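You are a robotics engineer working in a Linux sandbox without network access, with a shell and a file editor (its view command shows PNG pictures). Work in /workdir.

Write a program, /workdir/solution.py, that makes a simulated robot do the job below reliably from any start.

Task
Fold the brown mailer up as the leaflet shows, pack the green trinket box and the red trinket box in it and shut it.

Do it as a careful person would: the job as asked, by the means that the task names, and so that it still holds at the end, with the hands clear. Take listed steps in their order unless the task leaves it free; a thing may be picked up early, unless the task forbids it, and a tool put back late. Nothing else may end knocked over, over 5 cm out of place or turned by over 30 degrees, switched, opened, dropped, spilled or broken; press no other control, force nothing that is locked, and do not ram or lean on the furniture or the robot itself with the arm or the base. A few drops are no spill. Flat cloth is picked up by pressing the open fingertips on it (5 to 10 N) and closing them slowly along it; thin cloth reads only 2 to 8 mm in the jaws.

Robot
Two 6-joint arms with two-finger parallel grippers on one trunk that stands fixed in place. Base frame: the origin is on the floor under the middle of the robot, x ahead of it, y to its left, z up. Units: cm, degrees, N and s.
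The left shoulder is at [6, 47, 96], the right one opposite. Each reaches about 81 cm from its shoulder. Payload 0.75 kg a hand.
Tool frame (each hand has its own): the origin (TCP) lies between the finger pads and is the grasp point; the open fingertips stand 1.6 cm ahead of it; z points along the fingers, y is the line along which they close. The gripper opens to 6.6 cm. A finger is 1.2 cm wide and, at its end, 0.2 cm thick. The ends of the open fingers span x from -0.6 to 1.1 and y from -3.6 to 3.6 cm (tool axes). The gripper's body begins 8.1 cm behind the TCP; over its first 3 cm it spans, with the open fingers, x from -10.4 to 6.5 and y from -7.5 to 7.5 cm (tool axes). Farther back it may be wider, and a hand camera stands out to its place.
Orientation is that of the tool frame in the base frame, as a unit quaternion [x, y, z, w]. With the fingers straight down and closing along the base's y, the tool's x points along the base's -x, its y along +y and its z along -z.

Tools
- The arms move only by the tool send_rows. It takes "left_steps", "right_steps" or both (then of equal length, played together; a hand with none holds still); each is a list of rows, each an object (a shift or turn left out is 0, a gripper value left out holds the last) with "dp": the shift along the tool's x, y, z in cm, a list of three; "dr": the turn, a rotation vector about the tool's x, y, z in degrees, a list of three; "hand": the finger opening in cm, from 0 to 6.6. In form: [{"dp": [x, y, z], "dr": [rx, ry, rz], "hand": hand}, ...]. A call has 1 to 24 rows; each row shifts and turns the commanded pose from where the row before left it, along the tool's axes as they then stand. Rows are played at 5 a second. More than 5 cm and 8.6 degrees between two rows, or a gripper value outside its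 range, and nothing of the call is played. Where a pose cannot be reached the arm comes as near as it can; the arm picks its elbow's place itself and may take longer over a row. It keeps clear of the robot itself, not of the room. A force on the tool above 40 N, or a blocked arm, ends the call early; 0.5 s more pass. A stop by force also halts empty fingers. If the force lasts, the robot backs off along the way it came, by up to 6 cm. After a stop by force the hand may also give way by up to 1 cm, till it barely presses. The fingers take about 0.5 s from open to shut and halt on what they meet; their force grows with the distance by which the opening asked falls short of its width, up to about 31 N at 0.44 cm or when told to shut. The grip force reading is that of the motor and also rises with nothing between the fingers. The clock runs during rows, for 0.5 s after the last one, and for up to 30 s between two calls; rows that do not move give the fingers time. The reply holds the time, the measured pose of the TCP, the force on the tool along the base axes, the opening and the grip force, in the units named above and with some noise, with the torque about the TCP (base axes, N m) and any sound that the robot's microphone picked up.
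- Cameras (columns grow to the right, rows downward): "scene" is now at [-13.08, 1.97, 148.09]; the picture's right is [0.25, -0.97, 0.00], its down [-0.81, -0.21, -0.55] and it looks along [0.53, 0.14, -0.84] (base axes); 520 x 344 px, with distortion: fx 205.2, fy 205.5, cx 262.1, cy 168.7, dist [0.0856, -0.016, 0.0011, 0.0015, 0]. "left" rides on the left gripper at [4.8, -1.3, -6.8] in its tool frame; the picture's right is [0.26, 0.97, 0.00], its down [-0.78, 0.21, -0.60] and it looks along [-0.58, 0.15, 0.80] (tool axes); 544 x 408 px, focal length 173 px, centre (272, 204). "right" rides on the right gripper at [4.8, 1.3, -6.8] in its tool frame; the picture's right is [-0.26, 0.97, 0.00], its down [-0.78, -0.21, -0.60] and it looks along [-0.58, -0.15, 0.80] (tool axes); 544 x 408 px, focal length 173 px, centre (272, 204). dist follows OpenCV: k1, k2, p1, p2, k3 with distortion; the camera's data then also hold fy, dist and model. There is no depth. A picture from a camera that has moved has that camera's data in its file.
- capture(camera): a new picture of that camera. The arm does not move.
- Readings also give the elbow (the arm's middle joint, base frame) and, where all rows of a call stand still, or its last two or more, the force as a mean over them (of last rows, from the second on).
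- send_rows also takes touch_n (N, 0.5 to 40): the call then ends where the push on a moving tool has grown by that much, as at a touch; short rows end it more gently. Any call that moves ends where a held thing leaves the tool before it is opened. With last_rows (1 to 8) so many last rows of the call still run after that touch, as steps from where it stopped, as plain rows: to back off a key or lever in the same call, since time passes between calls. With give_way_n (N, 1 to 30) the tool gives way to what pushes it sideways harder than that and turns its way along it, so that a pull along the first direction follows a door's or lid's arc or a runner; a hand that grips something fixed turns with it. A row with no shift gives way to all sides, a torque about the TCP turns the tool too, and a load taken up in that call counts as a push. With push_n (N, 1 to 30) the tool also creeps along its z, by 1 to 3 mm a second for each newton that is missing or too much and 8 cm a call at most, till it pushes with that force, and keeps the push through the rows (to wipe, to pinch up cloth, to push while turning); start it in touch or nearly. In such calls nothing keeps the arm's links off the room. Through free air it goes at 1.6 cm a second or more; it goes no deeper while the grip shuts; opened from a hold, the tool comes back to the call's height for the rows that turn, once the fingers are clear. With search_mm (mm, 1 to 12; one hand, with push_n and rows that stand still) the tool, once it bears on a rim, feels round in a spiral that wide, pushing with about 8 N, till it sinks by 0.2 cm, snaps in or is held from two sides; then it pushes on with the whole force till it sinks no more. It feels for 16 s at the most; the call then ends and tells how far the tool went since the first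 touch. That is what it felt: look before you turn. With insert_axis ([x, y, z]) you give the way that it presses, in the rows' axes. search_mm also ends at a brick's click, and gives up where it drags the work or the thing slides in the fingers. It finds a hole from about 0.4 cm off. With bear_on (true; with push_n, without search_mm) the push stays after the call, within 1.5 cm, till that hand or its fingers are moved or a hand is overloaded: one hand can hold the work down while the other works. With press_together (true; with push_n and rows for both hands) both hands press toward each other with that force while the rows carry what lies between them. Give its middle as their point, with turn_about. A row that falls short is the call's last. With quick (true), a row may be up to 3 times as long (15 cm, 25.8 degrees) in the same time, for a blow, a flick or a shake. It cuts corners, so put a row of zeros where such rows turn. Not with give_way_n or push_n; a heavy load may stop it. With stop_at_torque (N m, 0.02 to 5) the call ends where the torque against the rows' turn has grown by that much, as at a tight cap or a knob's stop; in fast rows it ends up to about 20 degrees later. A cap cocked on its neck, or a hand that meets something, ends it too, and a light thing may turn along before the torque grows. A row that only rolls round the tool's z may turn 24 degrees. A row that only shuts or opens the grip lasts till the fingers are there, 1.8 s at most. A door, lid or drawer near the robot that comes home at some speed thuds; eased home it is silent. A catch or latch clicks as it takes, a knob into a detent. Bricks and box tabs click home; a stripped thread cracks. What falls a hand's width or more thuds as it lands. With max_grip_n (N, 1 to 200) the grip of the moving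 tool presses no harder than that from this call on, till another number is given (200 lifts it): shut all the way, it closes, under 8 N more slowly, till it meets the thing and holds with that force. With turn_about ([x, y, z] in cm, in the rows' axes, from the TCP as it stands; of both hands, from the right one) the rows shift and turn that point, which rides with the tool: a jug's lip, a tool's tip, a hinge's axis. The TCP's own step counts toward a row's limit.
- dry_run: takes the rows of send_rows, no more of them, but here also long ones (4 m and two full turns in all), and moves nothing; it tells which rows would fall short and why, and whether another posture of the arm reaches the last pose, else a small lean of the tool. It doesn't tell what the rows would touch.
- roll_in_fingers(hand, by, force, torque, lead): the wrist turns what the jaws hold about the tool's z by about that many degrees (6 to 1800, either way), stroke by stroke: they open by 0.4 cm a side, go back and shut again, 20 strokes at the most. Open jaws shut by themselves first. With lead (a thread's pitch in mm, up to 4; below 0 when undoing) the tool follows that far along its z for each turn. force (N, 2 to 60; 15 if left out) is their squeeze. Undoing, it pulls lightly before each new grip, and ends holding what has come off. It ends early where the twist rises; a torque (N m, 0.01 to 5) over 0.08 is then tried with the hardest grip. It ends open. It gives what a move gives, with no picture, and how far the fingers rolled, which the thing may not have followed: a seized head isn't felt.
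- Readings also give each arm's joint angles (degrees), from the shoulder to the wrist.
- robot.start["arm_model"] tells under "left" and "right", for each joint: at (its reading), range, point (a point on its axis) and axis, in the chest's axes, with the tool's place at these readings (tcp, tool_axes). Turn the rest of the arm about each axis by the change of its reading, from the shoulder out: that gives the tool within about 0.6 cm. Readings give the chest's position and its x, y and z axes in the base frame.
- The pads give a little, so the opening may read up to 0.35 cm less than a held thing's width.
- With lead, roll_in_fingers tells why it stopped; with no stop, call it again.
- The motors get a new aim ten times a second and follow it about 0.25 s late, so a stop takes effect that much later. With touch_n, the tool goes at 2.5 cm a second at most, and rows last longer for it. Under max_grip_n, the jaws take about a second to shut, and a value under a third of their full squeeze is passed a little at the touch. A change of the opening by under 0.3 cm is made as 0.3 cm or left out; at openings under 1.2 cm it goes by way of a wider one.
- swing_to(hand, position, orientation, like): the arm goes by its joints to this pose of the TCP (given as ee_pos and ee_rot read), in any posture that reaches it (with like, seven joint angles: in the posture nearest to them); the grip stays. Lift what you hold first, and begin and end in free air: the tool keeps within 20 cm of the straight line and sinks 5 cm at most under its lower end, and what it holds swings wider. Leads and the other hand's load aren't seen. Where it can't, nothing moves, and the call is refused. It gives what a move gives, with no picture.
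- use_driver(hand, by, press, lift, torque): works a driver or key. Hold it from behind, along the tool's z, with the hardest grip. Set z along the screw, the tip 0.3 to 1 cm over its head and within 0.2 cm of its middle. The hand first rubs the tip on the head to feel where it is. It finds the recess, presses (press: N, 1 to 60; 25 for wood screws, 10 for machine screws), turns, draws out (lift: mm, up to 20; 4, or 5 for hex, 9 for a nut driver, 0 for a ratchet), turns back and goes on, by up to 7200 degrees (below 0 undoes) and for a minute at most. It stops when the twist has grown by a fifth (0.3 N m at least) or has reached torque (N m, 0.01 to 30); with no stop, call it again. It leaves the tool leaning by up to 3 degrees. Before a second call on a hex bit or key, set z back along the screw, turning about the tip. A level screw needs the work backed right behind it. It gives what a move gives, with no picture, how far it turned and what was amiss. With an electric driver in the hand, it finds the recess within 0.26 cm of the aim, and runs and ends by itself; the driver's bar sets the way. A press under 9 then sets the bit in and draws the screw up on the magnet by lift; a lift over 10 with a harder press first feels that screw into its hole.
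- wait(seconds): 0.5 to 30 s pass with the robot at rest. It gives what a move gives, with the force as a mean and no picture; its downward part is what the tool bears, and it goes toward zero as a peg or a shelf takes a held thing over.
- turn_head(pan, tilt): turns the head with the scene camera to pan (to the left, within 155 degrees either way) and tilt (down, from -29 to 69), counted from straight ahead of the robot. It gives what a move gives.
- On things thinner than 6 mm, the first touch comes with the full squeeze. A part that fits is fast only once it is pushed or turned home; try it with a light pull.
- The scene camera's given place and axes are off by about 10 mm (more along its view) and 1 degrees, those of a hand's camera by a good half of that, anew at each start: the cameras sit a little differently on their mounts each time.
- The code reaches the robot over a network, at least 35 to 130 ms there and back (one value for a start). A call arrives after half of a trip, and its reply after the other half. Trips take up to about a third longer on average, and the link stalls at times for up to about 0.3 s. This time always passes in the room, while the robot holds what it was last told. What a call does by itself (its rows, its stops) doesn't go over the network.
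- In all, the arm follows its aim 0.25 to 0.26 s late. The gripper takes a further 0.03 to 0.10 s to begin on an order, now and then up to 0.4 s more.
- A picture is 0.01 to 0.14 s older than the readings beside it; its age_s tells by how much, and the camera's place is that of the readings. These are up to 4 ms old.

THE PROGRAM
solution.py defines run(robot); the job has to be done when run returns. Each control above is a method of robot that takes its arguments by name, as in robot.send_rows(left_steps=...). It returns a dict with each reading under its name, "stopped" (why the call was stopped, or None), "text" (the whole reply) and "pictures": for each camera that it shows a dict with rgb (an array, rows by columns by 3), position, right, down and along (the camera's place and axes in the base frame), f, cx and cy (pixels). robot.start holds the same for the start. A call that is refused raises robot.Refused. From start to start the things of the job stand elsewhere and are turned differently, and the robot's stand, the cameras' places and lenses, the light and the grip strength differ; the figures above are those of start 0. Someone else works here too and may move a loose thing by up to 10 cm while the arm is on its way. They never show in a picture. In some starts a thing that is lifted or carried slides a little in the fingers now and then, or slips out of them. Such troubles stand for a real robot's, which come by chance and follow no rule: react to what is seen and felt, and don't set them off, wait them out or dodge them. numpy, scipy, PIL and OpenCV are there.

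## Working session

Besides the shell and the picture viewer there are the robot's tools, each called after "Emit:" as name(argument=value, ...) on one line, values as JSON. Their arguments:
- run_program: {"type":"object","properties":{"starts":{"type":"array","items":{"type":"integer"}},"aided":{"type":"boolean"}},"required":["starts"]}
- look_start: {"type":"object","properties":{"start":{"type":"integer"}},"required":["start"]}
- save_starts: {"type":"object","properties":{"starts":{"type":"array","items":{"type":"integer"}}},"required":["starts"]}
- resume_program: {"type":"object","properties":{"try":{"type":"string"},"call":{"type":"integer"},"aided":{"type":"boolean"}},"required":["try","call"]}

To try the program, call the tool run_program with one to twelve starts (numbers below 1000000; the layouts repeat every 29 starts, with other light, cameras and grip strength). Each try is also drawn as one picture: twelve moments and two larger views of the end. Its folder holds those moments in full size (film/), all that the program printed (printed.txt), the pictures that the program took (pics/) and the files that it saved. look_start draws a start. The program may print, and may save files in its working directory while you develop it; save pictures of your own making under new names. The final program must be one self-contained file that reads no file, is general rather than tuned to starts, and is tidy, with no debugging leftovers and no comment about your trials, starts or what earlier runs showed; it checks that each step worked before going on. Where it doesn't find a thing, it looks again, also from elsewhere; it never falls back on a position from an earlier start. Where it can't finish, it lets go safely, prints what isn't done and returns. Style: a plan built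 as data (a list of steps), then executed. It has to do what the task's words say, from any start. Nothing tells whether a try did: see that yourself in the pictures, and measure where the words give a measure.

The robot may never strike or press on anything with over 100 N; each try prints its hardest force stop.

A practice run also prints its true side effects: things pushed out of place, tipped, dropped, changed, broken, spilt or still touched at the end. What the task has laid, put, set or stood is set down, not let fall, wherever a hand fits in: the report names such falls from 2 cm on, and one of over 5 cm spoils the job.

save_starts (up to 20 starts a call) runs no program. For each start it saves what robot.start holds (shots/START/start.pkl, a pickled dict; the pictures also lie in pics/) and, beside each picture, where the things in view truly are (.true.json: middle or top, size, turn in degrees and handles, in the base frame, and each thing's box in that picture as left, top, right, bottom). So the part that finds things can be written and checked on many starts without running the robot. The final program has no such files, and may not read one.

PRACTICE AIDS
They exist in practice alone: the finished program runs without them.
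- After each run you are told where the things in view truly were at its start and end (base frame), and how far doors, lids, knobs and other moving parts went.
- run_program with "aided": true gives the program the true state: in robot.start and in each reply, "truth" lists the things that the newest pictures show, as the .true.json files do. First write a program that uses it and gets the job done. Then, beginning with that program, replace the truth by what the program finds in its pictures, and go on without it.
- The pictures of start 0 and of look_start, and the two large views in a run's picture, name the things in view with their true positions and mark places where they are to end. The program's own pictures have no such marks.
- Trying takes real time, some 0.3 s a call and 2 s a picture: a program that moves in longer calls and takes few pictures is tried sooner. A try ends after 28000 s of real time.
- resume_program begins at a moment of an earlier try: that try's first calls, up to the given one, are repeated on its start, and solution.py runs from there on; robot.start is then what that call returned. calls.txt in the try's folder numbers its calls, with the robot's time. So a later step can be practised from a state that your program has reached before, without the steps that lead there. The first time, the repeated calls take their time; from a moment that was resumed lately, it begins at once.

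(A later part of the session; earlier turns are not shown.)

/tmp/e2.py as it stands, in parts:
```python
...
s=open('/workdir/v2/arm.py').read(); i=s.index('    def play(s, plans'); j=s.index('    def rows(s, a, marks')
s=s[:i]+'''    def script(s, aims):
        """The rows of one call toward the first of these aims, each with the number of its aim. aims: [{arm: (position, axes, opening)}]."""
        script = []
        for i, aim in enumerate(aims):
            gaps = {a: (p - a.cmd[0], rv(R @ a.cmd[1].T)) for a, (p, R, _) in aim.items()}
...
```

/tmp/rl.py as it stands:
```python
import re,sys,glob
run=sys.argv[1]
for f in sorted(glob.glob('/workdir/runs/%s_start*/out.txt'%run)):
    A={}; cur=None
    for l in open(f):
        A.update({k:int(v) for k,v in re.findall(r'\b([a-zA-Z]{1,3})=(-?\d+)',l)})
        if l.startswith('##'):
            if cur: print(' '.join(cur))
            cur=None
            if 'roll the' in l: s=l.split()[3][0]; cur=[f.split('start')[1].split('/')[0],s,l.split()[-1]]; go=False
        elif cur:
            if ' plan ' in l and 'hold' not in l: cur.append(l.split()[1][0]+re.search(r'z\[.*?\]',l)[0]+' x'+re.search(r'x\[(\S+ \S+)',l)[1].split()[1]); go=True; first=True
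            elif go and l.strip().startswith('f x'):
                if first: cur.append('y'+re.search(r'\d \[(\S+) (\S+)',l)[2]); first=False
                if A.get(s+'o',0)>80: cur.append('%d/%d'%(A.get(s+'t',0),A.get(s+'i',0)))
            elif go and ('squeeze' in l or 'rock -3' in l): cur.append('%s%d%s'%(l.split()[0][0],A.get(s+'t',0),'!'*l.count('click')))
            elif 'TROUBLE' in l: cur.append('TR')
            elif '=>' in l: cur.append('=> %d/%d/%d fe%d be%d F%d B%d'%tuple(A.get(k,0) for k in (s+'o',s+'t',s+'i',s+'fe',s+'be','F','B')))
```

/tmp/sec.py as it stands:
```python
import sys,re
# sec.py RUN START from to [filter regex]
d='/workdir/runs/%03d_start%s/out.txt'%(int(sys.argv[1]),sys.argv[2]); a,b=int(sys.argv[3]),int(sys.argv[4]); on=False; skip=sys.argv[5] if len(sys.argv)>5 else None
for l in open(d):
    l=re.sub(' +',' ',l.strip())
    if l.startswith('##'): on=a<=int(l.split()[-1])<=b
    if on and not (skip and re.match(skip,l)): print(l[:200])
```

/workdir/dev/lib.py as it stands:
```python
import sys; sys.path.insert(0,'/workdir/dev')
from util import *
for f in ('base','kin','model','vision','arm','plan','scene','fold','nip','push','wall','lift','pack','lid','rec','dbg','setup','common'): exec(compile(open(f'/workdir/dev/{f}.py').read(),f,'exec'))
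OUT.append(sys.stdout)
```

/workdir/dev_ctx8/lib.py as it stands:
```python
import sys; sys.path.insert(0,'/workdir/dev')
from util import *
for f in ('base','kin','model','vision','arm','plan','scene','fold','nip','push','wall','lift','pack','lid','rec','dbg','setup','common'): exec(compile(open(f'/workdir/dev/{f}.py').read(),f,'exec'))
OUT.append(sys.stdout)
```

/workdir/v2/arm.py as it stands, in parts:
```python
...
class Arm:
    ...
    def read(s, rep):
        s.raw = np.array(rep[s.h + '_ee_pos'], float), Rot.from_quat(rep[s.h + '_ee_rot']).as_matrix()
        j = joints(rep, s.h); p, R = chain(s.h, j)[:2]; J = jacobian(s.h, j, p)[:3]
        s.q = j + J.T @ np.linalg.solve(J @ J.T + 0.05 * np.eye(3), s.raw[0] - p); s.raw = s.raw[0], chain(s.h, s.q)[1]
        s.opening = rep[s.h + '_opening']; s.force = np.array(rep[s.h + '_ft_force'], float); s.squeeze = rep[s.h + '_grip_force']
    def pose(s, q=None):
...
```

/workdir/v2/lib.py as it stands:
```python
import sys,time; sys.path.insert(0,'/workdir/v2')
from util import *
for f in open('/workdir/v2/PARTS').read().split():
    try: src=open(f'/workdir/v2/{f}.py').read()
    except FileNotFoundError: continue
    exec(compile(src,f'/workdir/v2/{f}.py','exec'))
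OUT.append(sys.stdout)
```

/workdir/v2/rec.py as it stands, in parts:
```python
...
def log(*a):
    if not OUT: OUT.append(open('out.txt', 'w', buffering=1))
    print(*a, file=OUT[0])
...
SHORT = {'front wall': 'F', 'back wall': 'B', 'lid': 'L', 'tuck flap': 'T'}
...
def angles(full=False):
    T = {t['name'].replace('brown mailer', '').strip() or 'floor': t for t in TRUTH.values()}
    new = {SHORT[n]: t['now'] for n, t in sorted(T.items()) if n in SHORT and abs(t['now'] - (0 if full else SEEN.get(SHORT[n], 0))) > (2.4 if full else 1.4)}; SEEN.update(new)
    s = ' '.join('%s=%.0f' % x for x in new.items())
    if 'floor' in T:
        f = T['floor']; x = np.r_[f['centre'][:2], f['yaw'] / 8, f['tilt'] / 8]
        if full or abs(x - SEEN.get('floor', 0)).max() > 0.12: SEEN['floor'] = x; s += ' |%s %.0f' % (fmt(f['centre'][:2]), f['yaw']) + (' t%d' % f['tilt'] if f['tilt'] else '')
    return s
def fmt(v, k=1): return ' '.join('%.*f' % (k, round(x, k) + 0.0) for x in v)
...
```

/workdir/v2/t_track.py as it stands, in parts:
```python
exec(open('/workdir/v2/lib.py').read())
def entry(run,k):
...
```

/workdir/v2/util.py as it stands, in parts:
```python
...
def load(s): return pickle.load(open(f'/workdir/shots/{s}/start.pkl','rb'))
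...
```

```bash
cd /workdir; sed -i "s|cur.append('%d/%d'%(A.get(s+'t',0),A.get(s+'i',0)))|cur.append('%d/%d'%(A.get(s+'t',0),A.get(s+'i',0))+('(%d,%d,%d)'%(A['F'],A['B'],A[s+'fe']) if len(sys.argv)>2 else ''))|" /tmp/rl.py; python3 /tmp/rl.py 056 1 | grep ' r [45]' | grep -v '2 r 57'| cut -c1-260; for s in 2 5 7 10 12 15 19 21 27; do awk '/^## raise the front/{p=1;next} /^##/{p=0} p' runs/056_start$s/out.txt | tail -4 | cut -c1-130 | grep -v mis; done
```

```text
10 r 555 rz[-0.3 0.1 -0.9] x1.0 y-0.4 74/12(81,88,90) 79/12(81,88,98) 79/16(81,88,98) 77/42(81,88,96) 80/60(81,88,93) 83/69(83,86,89) s71 r80!! => 90/79/100 fe90 be90 F88 B88
15 r 547 rz[-0.3 0.2 -0.9] x-1.0 y-1.6 56/10(81,86,87) 69/15(81,86,93) 78/15(81,86,97) 81/21(81,86,97) 79/39(81,86,97) 83/59(83,86,93) 88/65(83,86,89) s73 r84!! => 90/83/96 fe90 be90 F88 B86
19 r 573 rz[-0.3 0.1 -0.9] x1.0 y-1.6 51/8(80,87,90) 71/14(80,87,95) 77/14(80,87,98) 79/18(80,87,98) 76/37(80,87,98) 76/64(82,87,95) 78/78(82,87,89) s71 r80 r80!! => 90/79/100 fe90 be90 F88 B87
2 r 511 rz[-0.4 0.3 -0.9] x-1.0 y-1.6 51/9(78,87,89) 67/14(78,87,98) 70/19(78,87,98) 70/31(78,87,98) 66/58(78,87,96) 63/79(78,87,91) 60/92(80,87,89) s60 r63 r64 r64 r64 => 52/36/68 fe87 be88 F80 B59
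21 r 462 rz[-0.3 0.2 -0.9] x-1.0 y-1.6 52/7(82,88,90) 66/19(82,88,90) 76/14(83,88,90) 83/16(83,88,90) 90/26(83,88,90) 94/44(85,88,90) 97/56(85,88,90) s97 r72 r82!! => 90/82/97 fe90 be90 F88 B87
27 r 572 rz[-0.3 0.1 -0.9] x1.0 y-1.8 16/1(81,87,90) 46/11(81,87,90) 64/22(81,87,92) 74/20(81,87,95) 78/24(81,87,95) 81/36(82,87,95) 81/60(82,87,90) 89/66(84,87,92) s72 r81!! => 90/80/99 fe90 be90 F88 B87
7 r 546 rz[-0.4 0.2 -0.9] x-1.0 y-1.9 18/1(81,86,88) 48/11(81,86,92) 73/11(81,86,95) 76/11(81,86,95) 81/20(81,86,95) 86/33(83,86,95) 92/48(83,86,92) 94/60(85,86,90) s72 r84!! => 90/83/96 fe90 be90 F88 B86
    f x[-4 1 -2] r200 [4.5 -1.2 2.7] e[0 -5 3] F[15 -14 18] o3.7 g4 F=143 lfe=-16 rfe=-16
    f x[-4 2 -3] r201 [4.5 -1.1 2.4] e[0 -5 4] F[13 -14 19] o3.7 g3 F=148 lfe=-28 rfe=-28
  => F=80 lfe=-15 rfe=-15 |38.7 8.1 -82 | fit -0.1 0.0 0.1 [295, 271, 128] F+5 
    f x[-1 3 -3] r267 [4.3 -1.6 2.9] e[-3 -4 0] F[5 -14 11] o3.7 g3 F=138 lfe=-4 rfe=-4
    f x[-2 4 -3] r268 [4.3 -1.2 2.6] e[-3 -5 3] F[8 -20 17] o3.8 g6 F=144 lfe=-19 rfe=-19
    f x[-2 4 -3] r269 [4.3 -1.0 2.3] e[-3 -4 3] F[4 -15 17] o3.8 g5 F=151 lfe=-42 rfe=-42
  => F=82 lfe=-24 rfe=-24 |42.8 10.0 -64 | fit 0.0 -0.1 0.2 [315, 264, 107] 
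    f x[-1 -1 -1] r206 [4.4 -1.6 2.9] e[-1 -4 0] F[6 -12 10] o3.7 g3 F=138 lfe=-5 rfe=-5
    f x[-1 1 -2] r207 [4.4 -1.3 2.6] e[-1 -5 3] F[9 -17 18] o3.7 g4 F=144 lfe=-18 rfe=-18
    f x[-2 3 -3] r208 [4.4 -1.1 2.4] e[-2 -5 4] F[11 -20 20] o3.8 g5 F=149 lfe=-32 rfe=-32
  => F=81 lfe=-23 rfe=-23 |38.8 9.3 -69 | fit -0.1 -0.1 0.0 [266, 258, 194] F+3 
    f x[-3 -1 -1] r215 [4.6 -1.4 3.1] e[0 -2 2] F[8 -11 11] o3.7 g2 F=138 lfe=-5 rfe=-5
    f x[-4 1 -2] r216 [4.6 -1.1 2.8] e[0 -3 5] F[11 -15 18] o3.7 g3 F=144 lfe=-18 rfe=-18
    f x[-3 2 -3] r217 [4.6 -0.9 2.5] e[0 -3 5] F[14 -19 21] o3.9 g5 F=149 lfe=-32 rfe=-32
  => F=81 lfe=-23 rfe=-23 |41.1 9.9 -69 | fit -0.1 -0.1 0.1 [261, 259, 193] 
    f x[0 -4 3] r288 [4.6 -1.3 3.0] e[0 -1 2] F[8 -14 10] o3.7 g3 F=139 lfe=-6 rfe=-6
    f x[-1 -3 2] r289 [4.5 -0.8 2.8] e[-1 -1 5] F[10 -14 16] o3.7 g3 F=144 lfe=-20 rfe=-20
    f x[-1 -2 1] r290 [4.5 -0.7 2.6] e[-1 -1 6] F[7 -10 18] o3.8 g4 F=148 lfe=-31 rfe=-31
  => F=81 lfe=-20 rfe=-20 |42.0 9.9 -68 | fit -0.1 0.0 -0.1 [289, 236, 110] F+3 
    f x[-1 -1 -1] r211 [4.4 -1.4 3.1] e[-2 -2 2] F[5 -10 11] o3.7 g1 F=138 lfe=-4 rfe=-4
    f x[-1 -1 -1] r212 [4.4 -1.1 2.8] e[-2 -3 5] F[10 -15 18] o3.7 g4 F=144 lfe=-17 rfe=-17
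    f x[-2 2 -4] r213 [4.3 -0.9 2.6] e[-2 -3 6] F[9 -17 21] o3.7 g5 F=149 lfe=-32 rfe=-32
  => F=80 lfe=-23 rfe=-23 |40.6 9.5 -69 | fit 0.0 0.0 -0.2 [205, 235, 215] 
    f x[-1 0 -2] r240 [4.3 -1.1 2.8] e[-3 -4 5] F[9 -16 18] o3.7 g4 F=144 lfe=-18 rfe=-18
    f x[-2 2 -3] r241 [4.3 -0.9 2.5] e[-3 -3 5] F[6 -13 18] o3.7 g3 F=148 lfe=-31 rfe=-31
  => F=80 lfe=-19 rfe=-19 |40.0 10.4 -71 | fit -0.1 0.0 0.0 [221, 210, 173] 
    f x[1 1 -3] r132 [4.7 -1.5 3.0] e[1 -3 0] F[0 -13 11] o3.7 g2 F=138 lfe=-6 rfe=-6
    f x[0 3 -4] r133 [4.7 -1.2 2.7] e[1 -4 4] F[1 -19 20] o3.8 g6 F=145 lfe=-19 rfe=-19
    f x[0 4 -3] r134 [4.7 -1.0 2.5] e[1 -4 4] F[3 -19 20] o3.8 g6 F=149 lfe=-34 rfe=-34 |36.0 6.0 -39
  => F=81 lfe=-23 rfe=-23 |36.0 6.0 -39 | fit -0.1 0.1 0.0 [281, 258, 97] 
    f x[1 -2 0] r244 [4.4 -1.6 3.0] e[-2 -4 1] F[7 -12 10] o3.7 g2 F=138 lfe=-4 rfe=-4
    f x[0 -1 -1] r245 [4.4 -1.3 2.7] e[-2 -5 4] F[10 -17 18] o3.7 g4 F=144 lfe=-17 rfe=-17
    f x[-2 2 -3] r246 [4.4 -1.1 2.5] e[-2 -5 4] F[10 -15 20] o3.7 g4 F=148 lfe=-31 rfe=-31
  => F=80 lfe=-20 rfe=-20 |40.9 10.0 -72 | fit 0.0 0.0 -0.2 [200, 224, 187] 
```

```bash
cd /workdir; for s in 2 5 7 10 12 15 19 21 27; do echo -n "$s: "; awk '/^## (fold the (right|left) (front|back) ear|crease that)/{p=1; printf "[%s %s] ", $4,$5; next} /^##/{p=0} p&&/ f x/{l=$0} p&&/=>/{n=split(l,a," "); m=""; for(i=1;i<=n;i++) if (a[i]~/e=/) m=m a[i] " "; printf "%s-> ", m; for(i=1;i<=NF;i++) if ($i~/^(F|B|[lr][fb]e)=/) printf "%s ", substr($i,index($i,"=")+1); printf "; "}' runs/056_start$s/out.txt; echo; done;  python3 /tmp/sec.py 056 12 690 880 'close|land' | cut -c1-170 | grep -v rock
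```

```text
2: [ear 242] lbe=172 -> 80 89 -15 -15 ; [right back] rbe=172 -> 31 80 87 -15 91 -15 ; [right front] rfe=171 -> 32 80 87 -15 90 91 ; [left front] lfe=172 -> 34 80 86 89 90 78 ; 
5: [ear 313] lbe=172 -> 82 89 -24 -24 ; [right back] lbe=172 -> 44 81 86 -24 -24 ; [right back] rbe=172 -> 28 81 86 -24 91 -24 ; [right front] rfe=172 -> 29 82 86 -24 90 92 ; [left front] lfe=169 -> 30 82 86 88 90 88 ; 
7: [ear 252] lbe=172 -> 80 90 -23 -23 ; [right back] lbe=172 -> 44 81 87 -23 -22 ; [right back] rbe=172 -> 29 81 87 -22 93 -22 ; [right front] rfe=166 -> 30 81 87 -22 92 88 ; [left front] lfe=169 -> 30 81 87 88 92 87 ; 
10: [ear 260] lbe=172 -> 80 90 -23 -23 ; [right back] lbe=172 -> 44 81 86 -23 -22 ; [right back] rbe=172 -> 31 81 86 -23 91 -22 ; [right front] rfe=167 -> 31 81 86 -23 91 87 ; [left front] lfe=172 -> 32 81 86 90 91 81 ; 
12: [ear 334] lbe=172 -> 81 89 -20 -20 ; [right back] lbe=172 -> 45 81 87 -20 -20 ; [right back] rbe=172 -> 27 81 87 -20 92 -20 ; [right front] rfe=164 -> 28 81 87 -20 92 89 ; [left front] lfe=172 -> 29 81 87 91 92 82 ; 
15: [ear 256] lbe=172 -> 80 90 -23 -23 ; [right back] lbe=172 -> 37 81 88 -23 -23 ; [right back] rbe=172 -> 26 80 88 -23 93 -23 ; [right front] rfe=172 -> 27 81 88 -23 92 90 ; [left front] lfe=172 -> 28 81 88 90 92 87 ; 
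19: [ear 284] lbe=172 -> 80 89 -19 -19 ; [right back] lbe=172 -> 44 80 86 -19 -19 ; [right back] rbe=172 -> 28 80 86 -19 93 -19 ; [right front] rfe=172 -> 29 80 86 -19 93 90 ; [left front] lfe=166 -> 29 80 86 88 93 86 ; 
21: [ear 179] lbe=172 -> 81 89 -23 -23 ; [right back] lbe=172 -> 42 81 85 -23 -23 ; [right back] rbe=172 -> 28 81 85 -23 91 -23 ; [right front] rfe=166 -> 28 81 85 -22 91 88 ; [left front] lfe=170 -> 29 82 85 89 91 87 ; 
27: [ear 288] lbe=172 -> 80 90 -20 -20 ; [right back] lbe=172 -> 44 80 86 -20 -20 ; [right back] rbe=172 -> 28 80 86 -20 92 -20 ; [right front] rfe=171 -> 29 80 86 -20 91 90 ; [left front] lfe=172 -> 29 81 86 90 91 90 ; 
## press the right wall home 732
plan right cost 0.2 gap 1.00 z[0.0 0.2 -1.0] x[-1.0 0.0 0.0]
hold r740 [7.6 -0.1 5.5] e[-1 0 -1] F[0 2 20] o0.0 g15 B=86 F=88 ri=92 rt=88 heard: click, click
seat r740 [7.6 -0.1 5.5] e[-1 0 -1] F[0 2 20] o0.0 g15
=> B=87 F=88 lbe=70 lfe=90 rbe=90 rfe=90 ri=92 ro=89 rt=87 |39.8 2.9 -61 | fit -0.2 0.0 0.1 [193, 227, 194] lbe+17 WRONG
## lift the left side flap off the table 747
here 120.7
place 37.5 3.5 -86.0 2.6
plan left cost 0.2 gap 1.00 z[0.0 0.0 -1.0] x[-1.0 0.0 0.0]
grip l759 [-2.4 -5.7 3.4] e[0 0 0] F[-6 -1 1] o0.2 g20
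carried l762 [-6.3 -5.1 3.6] e[0 -1 1] F[0 0 1] o0.2 g20 |37.9 4.0 -85 t1
=> B=87 F=89 lbe=70 lfe=90 rbe=90 rfe=90 ri=92 ro=89 rt=87 |37.9 4.0 -85 | fit 0.1 -0.1 0.2 [206, 150, 160] lbe+18 WRONG
## lift the left side flap off the table 770
here 2.0
plan left cost 0.4 gap 1.00 z[0.1 0.0 -1.0] x[0.0 -1.0 0.0] hold [7.9 -2.0 5.7] z[0.0 0.2 -1.0]
hold r776 [7.9 -2.1 5.6] e[-1 0 -1] F[-4 3 21] o0.0 g15 rt=90
glance | fit 0.0 0.1 -0.2 [224, 80, 152] lbe+18 WRONG
plan left cost 0.0 gap 1.00 z[0.1 0.0 -1.0] x[0.0 -1.0 0.0]
pry l795 [-11.7 -0.7 8.8] e[3 -7 -2] F[-4 -2 0] o0.0 g0 lt=19
=> B=87 F=89 lbe=70 lfe=90 lt=19 rbe=90 rfe=90 ri=89 ro=89 rt=90 |37.7 3.7 -85 | fit 0.0 0.0 -0.4 [222, 134, 174] lbe+18 li+3 WRONG
## raise the left outer wall 802
plan left cost 1.0 gap 0.73 z[0.2 0.0 -1.0] x[0.0 1.0 0.0] hold [7.9 -2.0 5.8] z[-0.2 0.1 -1.0]
hold r810 [8.1 -2.2 5.6] e[0 0 0] F[-2 1 24] o0.0 g14 |37.7 3.7 -85 t1
glance | fit -0.1 0.0 -0.2 [204, 33, 175] lbe+18 li+4 WRONG
plan left cost 0.5 gap 0.75 z[0.2 0.0 -1.0] x[0.0 1.0 0.0]
f x[0 0 0] l817 [-16.4 -1.2 1.7] e[6 -4 2] F[-5 -1 2] o3.6 g1 li=4 lo=3 lt=26 |37.7 3.7 -85
f x[-1 1 -1] l818 [-16.4 -1.2 2.0] e[6 -4 2] F[0 -1 -4] o3.6 g0
f x[-3 2 -1] l819 [-16.5 -1.1 2.4] e[3 -3 0] F[-1 0 -3] o3.6 g0 lt=24 |37.7 3.7 -85 t1
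f x[-4 2 -1] l820 [-16.7 -0.7 3.1] e[-1 1 -1] F[1 -1 -2] o3.6 g0
f x[-3 2 -1] l821 [-16.6 -0.6 4.0] e[-4 2 0] F[-1 0 -3] o3.6 g0 lo=6 |37.7 3.7 -85 t2
f x[-2 2 -1] l822 [-15.8 -0.6 5.3] e[-6 2 -2] F[-1 1 -3] o3.6 g0 lo=8 lt=28 |37.7 3.7 -85 t3
f x[-1 1 0] l823 [-14.4 -0.6 6.9] e[-5 2 1] F[-2 0 -3] o3.6 g1 li=8 lo=13 lt=37
f x[0 1 -1] l824 [-12.8 -0.6 7.9] e[-4 2 0] F[-5 -2 0] o3.6 g0 li=11 lo=17 lt=46 |37.7 3.7 -85 t4
f x[2 2 -2] l825 [-10.8 -0.7 8.6] e[-4 1 -1] F[-6 -1 0] o3.6 g1 li=13 lt=66 |37.7 3.7 -85 t5
f x[3 2 -2] l826 [-8.0 -1.2 9.1] e[3 -4 0] F[-4 -2 1] o3.6 g0 li=2 lo=2 lt=39 |37.6 3.7 -85 t1
f x[2 2 -1] l827 [-6.2 -1.0 8.9] e[0 -2 -2] F[-4 -3 0] o3.6 g0 |37.6 3.7 -85
f x[2 3 -1] l828 [-4.3 -0.8 8.3] e[-1 0 -3] F[-4 -4 -1] o3.6 g0 |37.6 3.7 -85 t1
=> B=87 F=89 lbe=70 lfe=90 lo=2 lt=39 rbe=90 rfe=90 ri=89 ro=89 rt=90 |37.6 3.7 -85 | fit 0.1 -0.1 0.1 [249, 163, 173] lbe+18 lt-7 li+6 WRONG
## raise the left outer wall 838
plan left cost 1.0 gap 0.66 z[0.2 0.0 -1.0] x[0.0 1.0 0.0] hold [7.9 -2.0 5.8] z[-0.2 0.1 -1.0]
hold r845 [8.0 -2.1 5.6] e[0 0 0] F[-1 0 22] o0.0 g16
glance | fit -0.1 0.1 0.0 [231, 33, 174] lbe+17 li+6 WRONG
plan left cost 0.6 gap 0.67 z[0.2 0.0 -1.0] x[0.0 1.0 0.0]
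f x[0 0 0] l854 [-15.8 -0.9 3.9] e[1 -1 1] F[-2 -2 1] o3.6 g0 li=3 lt=41
f x[0 0 -1] l855 [-15.7 -0.9 3.8] e[1 -1 0] F[-1 -1 2] o3.6 g0
f x[0 0 0] l856 [-15.7 -0.9 4.4] e[-2 -1 -1] F[-2 -1 -3] o3.6 g0 lo=6 lt=39
f x[0 1 0] l857 [-15.3 -0.7 5.3] e[-3 1 0] F[-2 0 -3] o3.6 g0 lo=7 lt=43
f x[1 1 -1] l858 [-14.6 -0.7 6.3] e[-2 1 2] F[-1 -1 -3] o3.6 g0 lo=9 lt=48 |37.6 3.7 -85 t1
f x[2 1 -2] l859 [-13.8 -0.6 7.2] e[-3 2 2] F[-2 0 -2] o3.6 g1 li=5 lo=11 lt=54
f x[3 1 -3] l860 [-12.2 -0.7 8.1] e[0 1 2] F[-4 -2 0] o3.6 g0 li=3 lo=4 lt=39 |37.6 3.7 -85
f x[3 1 -4] l861 [-10.2 -0.9 8.9] e[2 -1 1] F[-4 -3 1] o3.6 g0
f x[3 1 -4] l862 [-8.2 -1.1 9.1] e[2 -3 -1] F[-3 -2 1] o3.6 g0
f x[3 2 -4] l863 [-6.4 -1.0 9.0] e[-2 -2 -1] F[-4 -3 0] o3.6 g0
f x[3 2 -3] l864 [-4.2 -1.0 8.4] e[-1 -2 -2] F[-5 -1 1] o3.6 g0 |37.6 3.7 -86
=> B=87 F=89 lbe=70 lfe=90 li=3 lo=4 lt=39 rbe=90 rfe=90 ri=89 ro=89 rt=90 |37.6 3.6 -86 | fit 0.0 0.1 0.7 [239, 154, 171] lbe+17 lt-5 li+5 WRONG
## raise the left outer wall 874
plan left cost 1.0 gap 0.65 z[0.2 0.0 -1.0] x[0.0 1.0 0.0] hold [7.9 -2.0 5.8] z[-0.2 0.1 -1.0]
hold r885 [8.0 -2.0 5.6] e[0 0 0] F[0 -2 23] o0.0 g16
glance | fit -0.1 0.1 0.0 [230, 29, 173] lbe+17 li+5 WRONG
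plan left cost 0.6 gap 0.67 z[0.2 0.0 -1.0] x[0.0 1.0 0.0]
f x[0 0 0] l894 [-15.6 -0.8 3.9] e[1 0 0] F[-4 -2 1] o3.6 g0 lt=42
f x[0 0 0] l895 [-15.3 -0.9 4.5] e[1 -1 0] F[0 2 -2] o3.6 g0 lo=7
f x[-1 0 0] l896 [-15.1 -0.7 5.2] e[-2 1 -1] F[0 0 -3] o3.6 g0 lt=45
f x[0 0 1] l897 [-14.5 -0.7 6.3] e[-3 1 1] F[-1 0 -3] o3.6 g0 lo=9 lt=49 |37.6 3.6 -86 t1
f x[0 0 0] l898 [-13.4 -0.7 7.1] e[-1 1 1] F[-1 0 -3] o3.6 g1 li=5 lo=12 lt=56
f x[1 0 -1] l899 [-12.3 -0.7 8.0] e[-1 1 0] F[-3 -3 0] o3.6 g0 lo=14 lt=64
f x[1 0 -1] l900 [-10.1 -1.0 8.8] e[3 -2 1] F[-3 -2 0] o3.6 g0 li=2 lo=3 lt=39 |37.6 3.7 -86
f x[0 0 -1] l901 [-8.1 -1.0 9.2] e[2 -2 1] F[-4 -3 0] o3.6 g0
f x[0 0 -1] l902 [-6.1 -1.0 9.0] e[1 -2 -1] F[-4 -2 0] o3.6 g0
f x[-1 0 -1] l903 [-4.3 -1.0 8.4] e[-2 -2 -2] F[-5 -2 0] o3.6 g0
=> B=87 F=89 lbe=70 lfe=90 li=2 lo=3 lt=39 rbe=90 rfe=90 ri=89 ro=89 rt=90 |37.6 3.7 -86 | fit 0.1 -0.1 0.0 [243, 170, 170] lbe+18 lt-5 li+5 WRONG
```

```bash
cd /workdir; python3 /tmp/sec.py 056 12 671 731 'close|land' | cut -c1-150 | tail -12; cat > /tmp/tr.py <<'E'
import pickle,sys,re
import numpy as np
exec(open('/workdir/v2/lib.py').read())
run,start,a,b=sys.argv[1:5]; names=sys.argv[5].split(',')
L=pickle.load(open('/workdir/runs/%s_start%s/log.pkl'%(run,start),'rb')); off=int(sys.argv[6]) if len(sys.argv)>6 else 0
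for i in range(int(a),int(b)):
    rep=L[i-off][0]; T={t['name'].replace('brown mailer','').strip() or 'floor':t for t in rep.get('truth',[])}
    print(i,' '.join('%s=%.0f'%(SHORT[n],t['now']) for n,t in T.items() if SHORT.get(n) in names), (fmt(T['floor']['centre'][:2])+' %.0f'%T['floor']['yaw']) if 'floor' in T else '', *['%s[%s] o%.1f'%(h[0],fmt(rep[h+'_ee_pos']),rep[h+'_opening']) for h in ('left','right') if h+'_ee_pos' in rep])
E
python3 /tmp/tr.py 056 12 718 728 lbe,B,ro; python3 /tmp/tr.py 056 2 434 443 rfe,lfe,F; cat v2/track.py
```

```text
rock -3 r712 [8.5 -1.6 1.5] e[5 -1 -4] F[5 -5 16] o0.9 g20 lbe=88 ri=103 rt=78 |36.7 4.1 -80 t1
rock 8 r713 [8.5 -1.8 1.0] e[5 -3 -9] F[-3 2 -4] o1.3 g4 |36.7 4.0 -80
rock 8 r714 [8.8 -1.9 0.9] e[8 -4 -10] F[-2 3 -6] o1.1 g20 |36.7 3.8 -80 t1
rock -3 r715 [8.9 -2.0 0.7] e[9 -5 -12] F[3 -2 6] o0.9 g20 |36.6 3.7 -80 t2
rock 12 r716 [8.6 -1.7 1.0] e[6 -2 -9] F[-2 3 -3] o1.7 g3 |36.7 3.7 -79
rock 12 r717 [8.7 -1.8 1.0] e[7 -3 -9] F[-3 2 -6] o1.5 g20 lbe=86 |36.7 3.7 -80 t1
rock -3 r718 [8.9 -2.1 0.6] e[9 -6 -13] F[4 -2 4] o0.9 g20 ri=101 rt=80 |36.5 3.7 -80 t2
rock 8 r719 [8.6 -1.8 1.0] e[6 -3 -9] F[-3 4 -3] o1.3 g3 lbe=88 rt=77 |36.7 3.9 -80 t1
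rock 8 r720 [8.7 -1.8 1.0] e[7 -3 -9] F[2 0 -5] o1.1 g19
rock -3 r721 [8.9 -2.0 0.6] e[9 -5 -13] F[5 -2 6] o0.9 g20 rt=79 |36.5 3.7 -80 t2
open r724 [9.1 -4.3 6.2] e[0 -1 -4] F[-5 3 -2] o3.2 g0 lbe=79 rt=78 |37.9 3.3 -72
=> B=83 F=83 lbe=69 lfe=90 rbe=90 rfe=90 ri=102 ro=90 rt=78 |39.8 2.8 -61 | fit 0.0 0.1 -0.2 [143, 243, 225] F+7 lbe+19 rt+12 ri-12 WRONG
718 ro=90 lbe=87 B=83 36.5 3.7 -80 l[37.0 12.7 77.6] o0.2 r[35.2 -3.0 76.5] o0.9
719 ro=90 lbe=88 B=83 36.7 3.9 -80 l[37.1 12.9 77.6] o0.2 r[35.5 -3.0 77.0] o1.3
720 ro=90 lbe=87 B=83 36.7 3.8 -80 l[37.1 12.8 77.6] o0.2 r[35.5 -3.1 77.0] o1.1
721 ro=90 lbe=87 B=83 36.5 3.7 -80 l[37.0 12.7 77.7] o0.2 r[35.3 -3.0 76.5] o0.9
722 ro=90 lbe=88 B=83 36.6 4.0 -81 l[37.2 12.9 77.7] o0.2 r[35.5 -3.2 76.5] o3.1
723 ro=90 lbe=88 B=83 36.6 4.0 -81 l[37.2 12.9 77.6] o0.2 r[35.5 -3.2 76.5] o3.1
724 lbe=79 ro=90 B=83 37.9 3.3 -72 l[37.1 12.8 77.6] o0.2 r[33.2 -3.6 82.2] o3.2
725 lbe=69 B=83 ro=90 39.8 2.8 -61 l[37.2 12.7 78.0] o2.5 r[33.1 -3.6 82.2] o3.2
726 lbe=69 B=83 ro=90 39.8 2.8 -61 l[37.0 12.9 77.7] o2.5 r[33.1 -3.6 82.2] o3.2
727 lbe=69 ro=90 39.8 2.8 -61 l[35.2 12.8 83.5] o2.5 r[33.1 -3.7 82.2] o3.2
434 lfe=158 rfe=91 F=89 38.0 8.1 -80 l[33.9 13.3 78.4] o0.0 r[33.0 3.1 79.2] o0.2
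435 lfe=172 rfe=91 F=89 38.0 8.1 -80 l[33.2 12.6 78.3] o0.0 r[33.0 3.1 79.2] o0.2
436 lfe=90 rfe=91 F=89 38.0 8.1 -79 l[33.3 18.7 78.5] o0.0 r[33.0 3.1 79.2] o0.2
437 rfe=91 F=89 lfe=89 38.0 8.1 -79 l[33.2 18.9 83.3] o0.0 r[33.0 3.1 79.2] o0.2
438 F=80 rfe=78 lfe=89 37.5 6.8 -75 l[33.2 18.9 83.4] o0.0 r[32.8 2.7 78.2] o2.6
439 F=80 rfe=78 lfe=89 37.5 6.8 -75 l[33.2 18.9 83.4] o0.0 r[33.0 3.2 79.2] o2.6
440 rfe=78 F=80 lfe=89 37.5 6.8 -75 l[33.3 18.9 83.5] o0.0 r[33.4 1.1 83.2] o2.6
441 lfe=89 F=80 rfe=78 37.5 6.8 -75 l[33.3 18.8 83.5] o0.0 r[35.1 -1.1 95.6] o6.6
442 lfe=89 rfe=78 F=80 37.5 6.8 -75 l[32.2 17.3 93.3] o6.6 r[35.2 -1.2 95.8] o6.6

def box_corners(centre, axes, half): return centre + (half * np.array(list(itertools.product((-1, 1), repeat=3)))) @ axes.T
def blank_out(w, v):
    """Take no note of where the view shows a packed trinket box."""
    boxes = hull_mask(v, [box_corners(centre, axes, half + 0.4) for centre, axes, half in map(w.things.get, w.packed)])
    v.kind[..., 1:] *= 1 - boxes[..., None] * (w.m['L'] < 68)
def weigh_pixels(w, v):
    """What each pixel adds (in square cm) where the model covers it: less if it shows no card, more if it does and the table should lie behind."""
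    point, normal = w.edge; angles = np.radians(np.arange(0, 360, 6)); ring = w.m.pos + 34 * np.c_[np.cos(angles), np.sin(angles), 0 * angles]
    ring -= np.minimum((ring - point) @ normal - 1, 0)[:, None] * normal; ahead = v.axes[:, 2]; level = ahead * [1, 1, 0]
    ring -= np.minimum((ring - v.eye) @ ahead - 4, 0)[:, None] * level / max(level @ level, 0.05)
    table = hull_mask(v, [ring]) & ~hull_mask(v, [box_corners(centre, axes, half + 0.8) for name, (centre, axes, half) in w.things.items() if name != 'platform' and name not in w.packed])
    v.worth = (v.kind[..., 0] * table - v.kind[..., 1]) * np.float32((w.m.pos - v.eye) @ ahead / v.f[0]) ** 2
def agreement(m, views):
    """How well the mailer's area and contour match the views."""
    total, polygons = 0.0, corners(m)
    for v in views:
        _, u, n, behind = outline(v, m.frames()); trust = 1.0 if v.arm else 0.4
        total += trust * 0.7 * cv2.sumElems(v.worth * draw([v.project(P) for P in polygons], v.worth.shape))[0]
        if len(u):
            known = sample(v.kind, u + 2.5 * n)[:, :2].sum(1); known = np.where(behind, known, sample(v.kind, u - 2.5 * n)[:, :2].sum(1) * sample(v.kind, u + 2.5 * n)[:, 1] + sample(v.kind, u + 2.5 * n)[:, 0] * 0.5)
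            total += trust * (edge_scores(v, u, n, behind, 2)[0].max(1) - 0.35 * np.minimum(known, 1)).sum()
    return total
RANGES = {'F': (0, 110, 5), 'B': (0, 94, 2), 'L': (0, 98, 2.5), 'T': (0, 115, 6), 'e': (-42, 115, 6), 'w': (-6, 115, 6), 'o': (0, 92, 4), 't': (0, 100, 6), 'i': (0, 110, 6)}
def scan(m, name, views, likely):
    """The mailer with the angle of one crease, or the curl of a side flap, that matches the views best. likely: the angles expected, the likeliest first."""
    if name[-1] == 'o' and len(likely) > 1:
        flap = lambda outer, rolled: levelled(m.copy(**{name: outer, name[0] + 't': rolled, name[0] + 'i': 0}))
        shapes = [flap(90, 180)] + [flap(outer, rolled) for outer in range(0, 73, 9) for rolled in range(0, 45 + 3 * outer // 2, 15)]
    else: shapes = [m.copy(**{name: angle}) for angle in np.arange(*RANGES[name[-1]]) if len(likely) > 1 or abs(angle - m[name]) < 30]
    shapes = [m] + [shape for shape in shapes if corners(shape)[IDX[name]][:, 2].min() > TABLE_Z - 0.3]
    return max(shapes, key=lambda shape: agreement(shape, views) - min(abs(shape[name] - angle) + 8 * i for i, angle in enumerate(likely)) / 6)
def held_fast(m):
    """The creases that keep their angle because a side wall is rolled in, or the lid tucked in."""
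    sides = [side for side in 'lr' if m[side + 'o'] > 75]
    return [side + part for side in sides for part in ('o', 't', 'i', 'fe', 'be')] + ['F'] * bool(sides) + ['lw', 'rw'] * int(m['L'] > 68)
def play_of(m):
    """How far each crease may have gone by itself: one that is still flat hardly moves."""
    return {**{name: 2.5 if m[name] else 0.6 for name in NAMES}, **dict.fromkeys(held_fast(m), 0.01)}
def levelled(m):
    """The mailer standing level, with no crease bent the wrong way, those that are nearly flat quite so, and those that are held fast square."""
    angles = np.maximum(m.ang, [0] + [RANGES[name[-1]][0] for name in NAMES[1:]]); m = Mailer(m.pos, Rz(m.yaw), angles * (abs(angles) > 2.5))
    for side in 'lr':
        rolled = m[side + 't'] + m[side + 'i']; m[side + 't'] = min(0.82 * rolled, 20 + 0.45 * rolled); m[side + 'i'] = rolled - m[side + 't']
    return m.copy(**dict.fromkeys(held_fast(m), 90))
def refit(m, views, doubt):
    """The mailer's place by the panels that have stayed as they were, then the angles of the others, then all together."""
    loose = LINEAGE[:, [IDX[name] for name in doubt if len(doubt[name]) > 1]].any(1)
    for v in views: v.eye, v.axes = v.eye0, v.axes0
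    m = fit(m, views, play_of(m), (14, 9, 6, 4), (1.5, 5.0), skip=loose)[0]
    for name in sorted(doubt, key=lambda name: (name[-1] != 'o', IDX[name])):
        if name[-1] == 'o' or name not in held_fast(m): m = scan(m, name, views, doubt[name][::-1] if name[-1] not in 'ti' else (m[name],))
    spread = {**play_of(m), **{name: 2.0 if name[-1] == 'i' else 6.0 for name in doubt if name not in held_fast(m)}}
    m = levelled(fit(m, views, spread, (5, 3, 3))[0])
    return agreement(m, views), mismatch(m, views), m, [(v.eye, v.axes) for v in views]
def mismatch(m, views):
    """The area (square cm) at which the mailer and the hands' views disagree."""
    wrong = 0.0
    for v in views:
        inside = draw([v.project(P) for P in corners(m)], v.worth.shape); rim = around(inside, 2) | around(1 - inside, 2)
        wrong += float((np.maximum(v.worth * (1 - 2.0 * inside), 0) * (1 - rim)).sum())
    return wrong
def track(w, views, doubt):
    """Fit the mailer to the views; if it doesn't match, search farther and doubt more. Returns whether it matches. doubt: {crease: (angle before, angle expected)}."""
    for v in views: weigh_pixels(w, v)
    found = [refit(w.m, views, doubt)]; unsure = {side + 'o': (50, 90) for side in 'lr' if rolled_in(w.m, side)}
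    for start in (w.m, w.m.copy(**{name: angles[0] for name, angles in doubt.items()})):
        if found[-1][1] < 45: break
        m = find_mailer(views, find_mailer(views, start, 14, range(-60, 61, 6))[1], 3, range(-6, 7, 2))[1]
        found.append(refit(m, views, {**{name: (m[name],) for name in NAMES[1:]}, **unsure, **doubt}))
    _, wrong, w.m, cameras = max(found, key=lambda fitted: fitted[0] - 15 * (fitted is not found[0]))
    for v, camera in zip(views, cameras): v.eye, v.axes = camera
    if wrong > 25 or len(found) > 1: log('    mis', [int(mismatch(w.m, [v])) for v in views], len(found))
    return wrong < 110
```

```bash
cd /workdir; cat > /tmp/mv.py <<'E'
import pickle,sys,re,glob,os
import numpy as np
for run in sys.argv[1:]:
  for d in sorted(glob.glob('/workdir/runs/%s_start*'%run)):
    if not os.path.exists(d+'/log.pkl'): continue
    L=pickle.load(open(d+'/log.pkl','rb')); last={}; heads=[(int(l.split()[-1]),l[3:30].strip()) for l in open(d+'/out.txt') if l.startswith('##')]
    text=open(d+'/out.txt').read(); slides=[int(x) for x in re.findall(r'(?:carried|dragged|drawn|slid) [lr](\d+)',text)]; out=[]
    for i,(rep,_) in enumerate(L):
        for t in rep.get('truth',[]):
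            n=t['name']
            if n in('brown mailer','green trinket box','red trinket box','goods board'):
                c=np.array(t['centre'])
                if n in last and np.linalg.norm(c-last[n][0])>1.5 and not any(last[n][1]-2<=s<=i+3 for s in slides):
                    h=[x for k,x in heads if k<i][-1:] 
                    if not(h and 'pack' in h[0] and 'trinket' in n): out.append('%d-%d %s %.1f %s'%(last[n][1],i,n[:5],np.linalg.norm(c-last[n][0]),h[0][:16] if h else ''))
                last[n]=c,i
    print(d.split('/')[-1],'; '.join(out[:9]))
E
python3 /tmp/mv.py 054 056; grep -h -o '^ *[a-z]* [lr][0-9]' runs/056_start5/out.txt | awk '{print $1}' | sort | uniq -c | tr '\n' ' '
```

```text
054_start0 67-68 brown 1.8 lift the front w; 68-69 brown 1.6 lift the front w; 69-70 brown 1.9 lift the front w; 70-71 brown 1.6 lift the front w; 71-72 brown 1.9 lift the front w
054_start10 67-68 brown 1.6 lift the front w; 68-69 brown 1.7 lift the front w; 69-70 brown 1.8 lift the front w; 71-72 brown 1.5 lift the front w; 72-73 brown 1.5 lift the front w; 1212-1213 brown 2.2 tuck the lid in ; 1212-1213 green 2.1 tuck the lid in ; 1212-1213 red t 2.3 tuck the lid in 
054_start11 75-76 brown 1.7 lift the front w; 117-118 brown 1.5 lift the front w
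054_start13 69-70 brown 1.6 lift the front w; 70-71 brown 1.8 lift the front w; 72-73 brown 1.6 lift the front w; 74-75 brown 1.7 lift the front w
054_start3 66-67 brown 1.9 lift the front w; 67-68 brown 1.7 lift the front w; 750-751 brown 3.4 roll the right i; 756-757 brown 6.2 roll the right i
054_start5 69-70 brown 1.7 lift the front w
054_start6 67-68 brown 1.7 lift the front w; 68-69 brown 2.1 lift the front w; 69-70 brown 1.7 lift the front w
054_start8 69-70 brown 1.6 lift the front w; 70-71 brown 1.6 lift the front w; 71-72 brown 1.5 lift the front w; 73-74 brown 1.6 lift the front w; 652-653 brown 3.7 roll the right i; 657-658 brown 5.3 roll the right i; 780-781 brown 3.1 roll the right i; 781-782 brown 2.0 roll the right i; 786-787 brown 5.3 roll the right i
056_start1 93-94 brown 1.9 lift the front w; 95-96 brown 2.0 lift the front w
056_start10 89-90 brown 2.0 lift the front w; 90-91 brown 1.7 lift the front w; 91-92 brown 1.9 lift the front w; 92-93 brown 1.6 lift the front w; 93-94 brown 1.7 lift the front w; 94-95 brown 1.8 lift the front w; 95-96 brown 1.9 lift the front w; 96-97 brown 1.6 lift the front w; 968-969 brown 3.0 tuck the lid in 
056_start12 724-725 brown 2.0 roll the right i
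056_start15 92-93 brown 1.5 lift the front w
056_start19 1167-1177 brown 1.9 tuck the lid in ; 1150-1177 green 2.2 tuck the lid in ; 1167-1179 red t 1.7 tuck the lid in ; 1197-1226 green 1.8 tuck the lid in 
056_start2 87-88 brown 1.6 lift the front w; 88-89 brown 1.9 lift the front w; 89-90 brown 1.5 lift the front w; 90-91 brown 1.7 lift the front w; 91-92 brown 1.8 lift the front w
056_start21 928-929 brown 2.2 tuck the lid in ; 928-929 green 1.9 tuck the lid in ; 928-929 red t 2.6 tuck the lid in ; 936-937 brown 2.5 tuck the lid in ; 936-937 green 2.5 tuck the lid in ; 936-937 red t 2.8 tuck the lid in ; 943-944 brown 1.8 tuck the lid in ; 943-944 green 1.6 tuck the lid in ; 943-944 red t 2.1 tuck the lid in 
056_start27 88-89 brown 1.8 lift the front w; 89-90 brown 1.8 lift the front w; 90-91 brown 1.8 lift the front w; 91-92 brown 1.8 lift the front w; 92-93 brown 1.9 lift the front w; 93-94 brown 1.9 lift the front w; 1013-1014 green 1.6 tuck the lid in 
056_start5 1030-1031 brown 2.6 tuck the lid in ; 1022-1032 green 2.8 tuck the lid in ; 1022-1033 red t 2.1 tuck the lid in 
056_start7 94-95 brown 1.6 lift the front w; 96-97 brown 1.8 lift the front w; 1010-1011 green 1.7 fold the tuck fl; 1244-1255 brown 1.6 tuck the lid in ; 1230-1255 red t 1.9 tuck the lid in ; 1291-1302 brown 2.1 tuck the lid in ; 1272-1302 red t 2.5 tuck the lid in ; 1291-1304 green 1.7 tuck the lid in 
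      7 anchor       7 away       1 carried       2 down      24 drag       1 drawn       6 grip      19 hold       5 land       1 on       2 open       2 over       7 press       5 pry       2 seat       2 squeeze 
```

```bash
cd /workdir; ls runs/056_start12/pics | wc -l; ls runs/056_start12/pics | grep -E '^72[0-9]' | head -20; sed -n 722,728p runs/056_start12/calls.txt | cut -c1-200; python3 - <<'E'
import pickle,numpy as np
np.set_printoptions(precision=1,suppress=True,linewidth=200)
L=pickle.load(open('/workdir/runs/056_start12/log.pkl','rb'))
for i in range(721,728):
    r=L[i][0]; print(i,r.get('clock'),r['left_ft_force'],r['left_moment'],r['right_ft_force'],r['left_joint angles'],[ (t['centre'],t['yaw'],t['tilt']) for t in r['truth'] if t['name']=='brown mailer'])
E
```

```text
410
722 1172.4 s send_rows
723 1173.5 s send_rows
724 1175.3 s send_rows
725 1176.9 s send_rows
726 1178.0 s send_rows
727 1179.7 s send_rows
728 1184.8 s send_rows
721 1171.1 [-0.4, -0.9, 0.7] [0.2, -0.07, -0.08] [-1.6, -5.0, 6.1] [54.1, 33.1, 0.0, 101.7, -24.2, 37.8, -102.3] [([36.5, 3.7, 74.4], -80.0, 2)]
722 1172.4 [0.8, 1.1, 0.2] [0.19, 0.05, 0.04] [-2.3, -7.2, 7.5] [53.8, 33.1, 0.0, 101.7, -24.2, 37.9, -102.3] [([36.6, 4.0, 74.4], -81.0, 2)]
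723 1173.5 [0.7, 0.7, -0.5] [0.21, 0.0, 0.0] [0.8, -1.8, 4.0] [53.8, 33.1, 0.0, 101.8, -24.2, 37.9, -102.3] [([36.6, 4.0, 74.4], -81.0, 2)]
724 1175.3 [-0.6, 0.0, -0.1] [0.09, 0.03, -0.03] [1.9, 5.0, -2.0] [53.9, 33.1, 0.0, 101.8, -24.2, 37.8, -102.3] [([37.9, 3.3, 74.6], -72.0, 0)]
725 1176.9 [2.3, -3.1, -2.8] [0.04, 0.02, 0.02] [1.8, 4.8, -2.4] [54.0, 32.7, 0.0, 101.8, -24.5, 37.6, -102.3] [([39.8, 2.8, 74.1], -61.0, 0)]
726 1178.0 [-1.3, 1.5, 2.1] [-0.05, -0.01, -0.03] [2.3, 5.1, -1.6] [54.0, 33.0, 0.0, 101.8, -24.0, 38.1, -102.3] [([39.8, 2.8, 74.1], -61.0, 0)]
727 1179.7 [2.1, -3.6, -1.5] [-0.04, -0.02, 0.03] [2.3, 3.9, -2.3] [56.1, 24.2, 0.0, 103.5, -21.4, 45.0, -103.6] [([39.8, 2.8, 74.1], -61.0, 0)]
```

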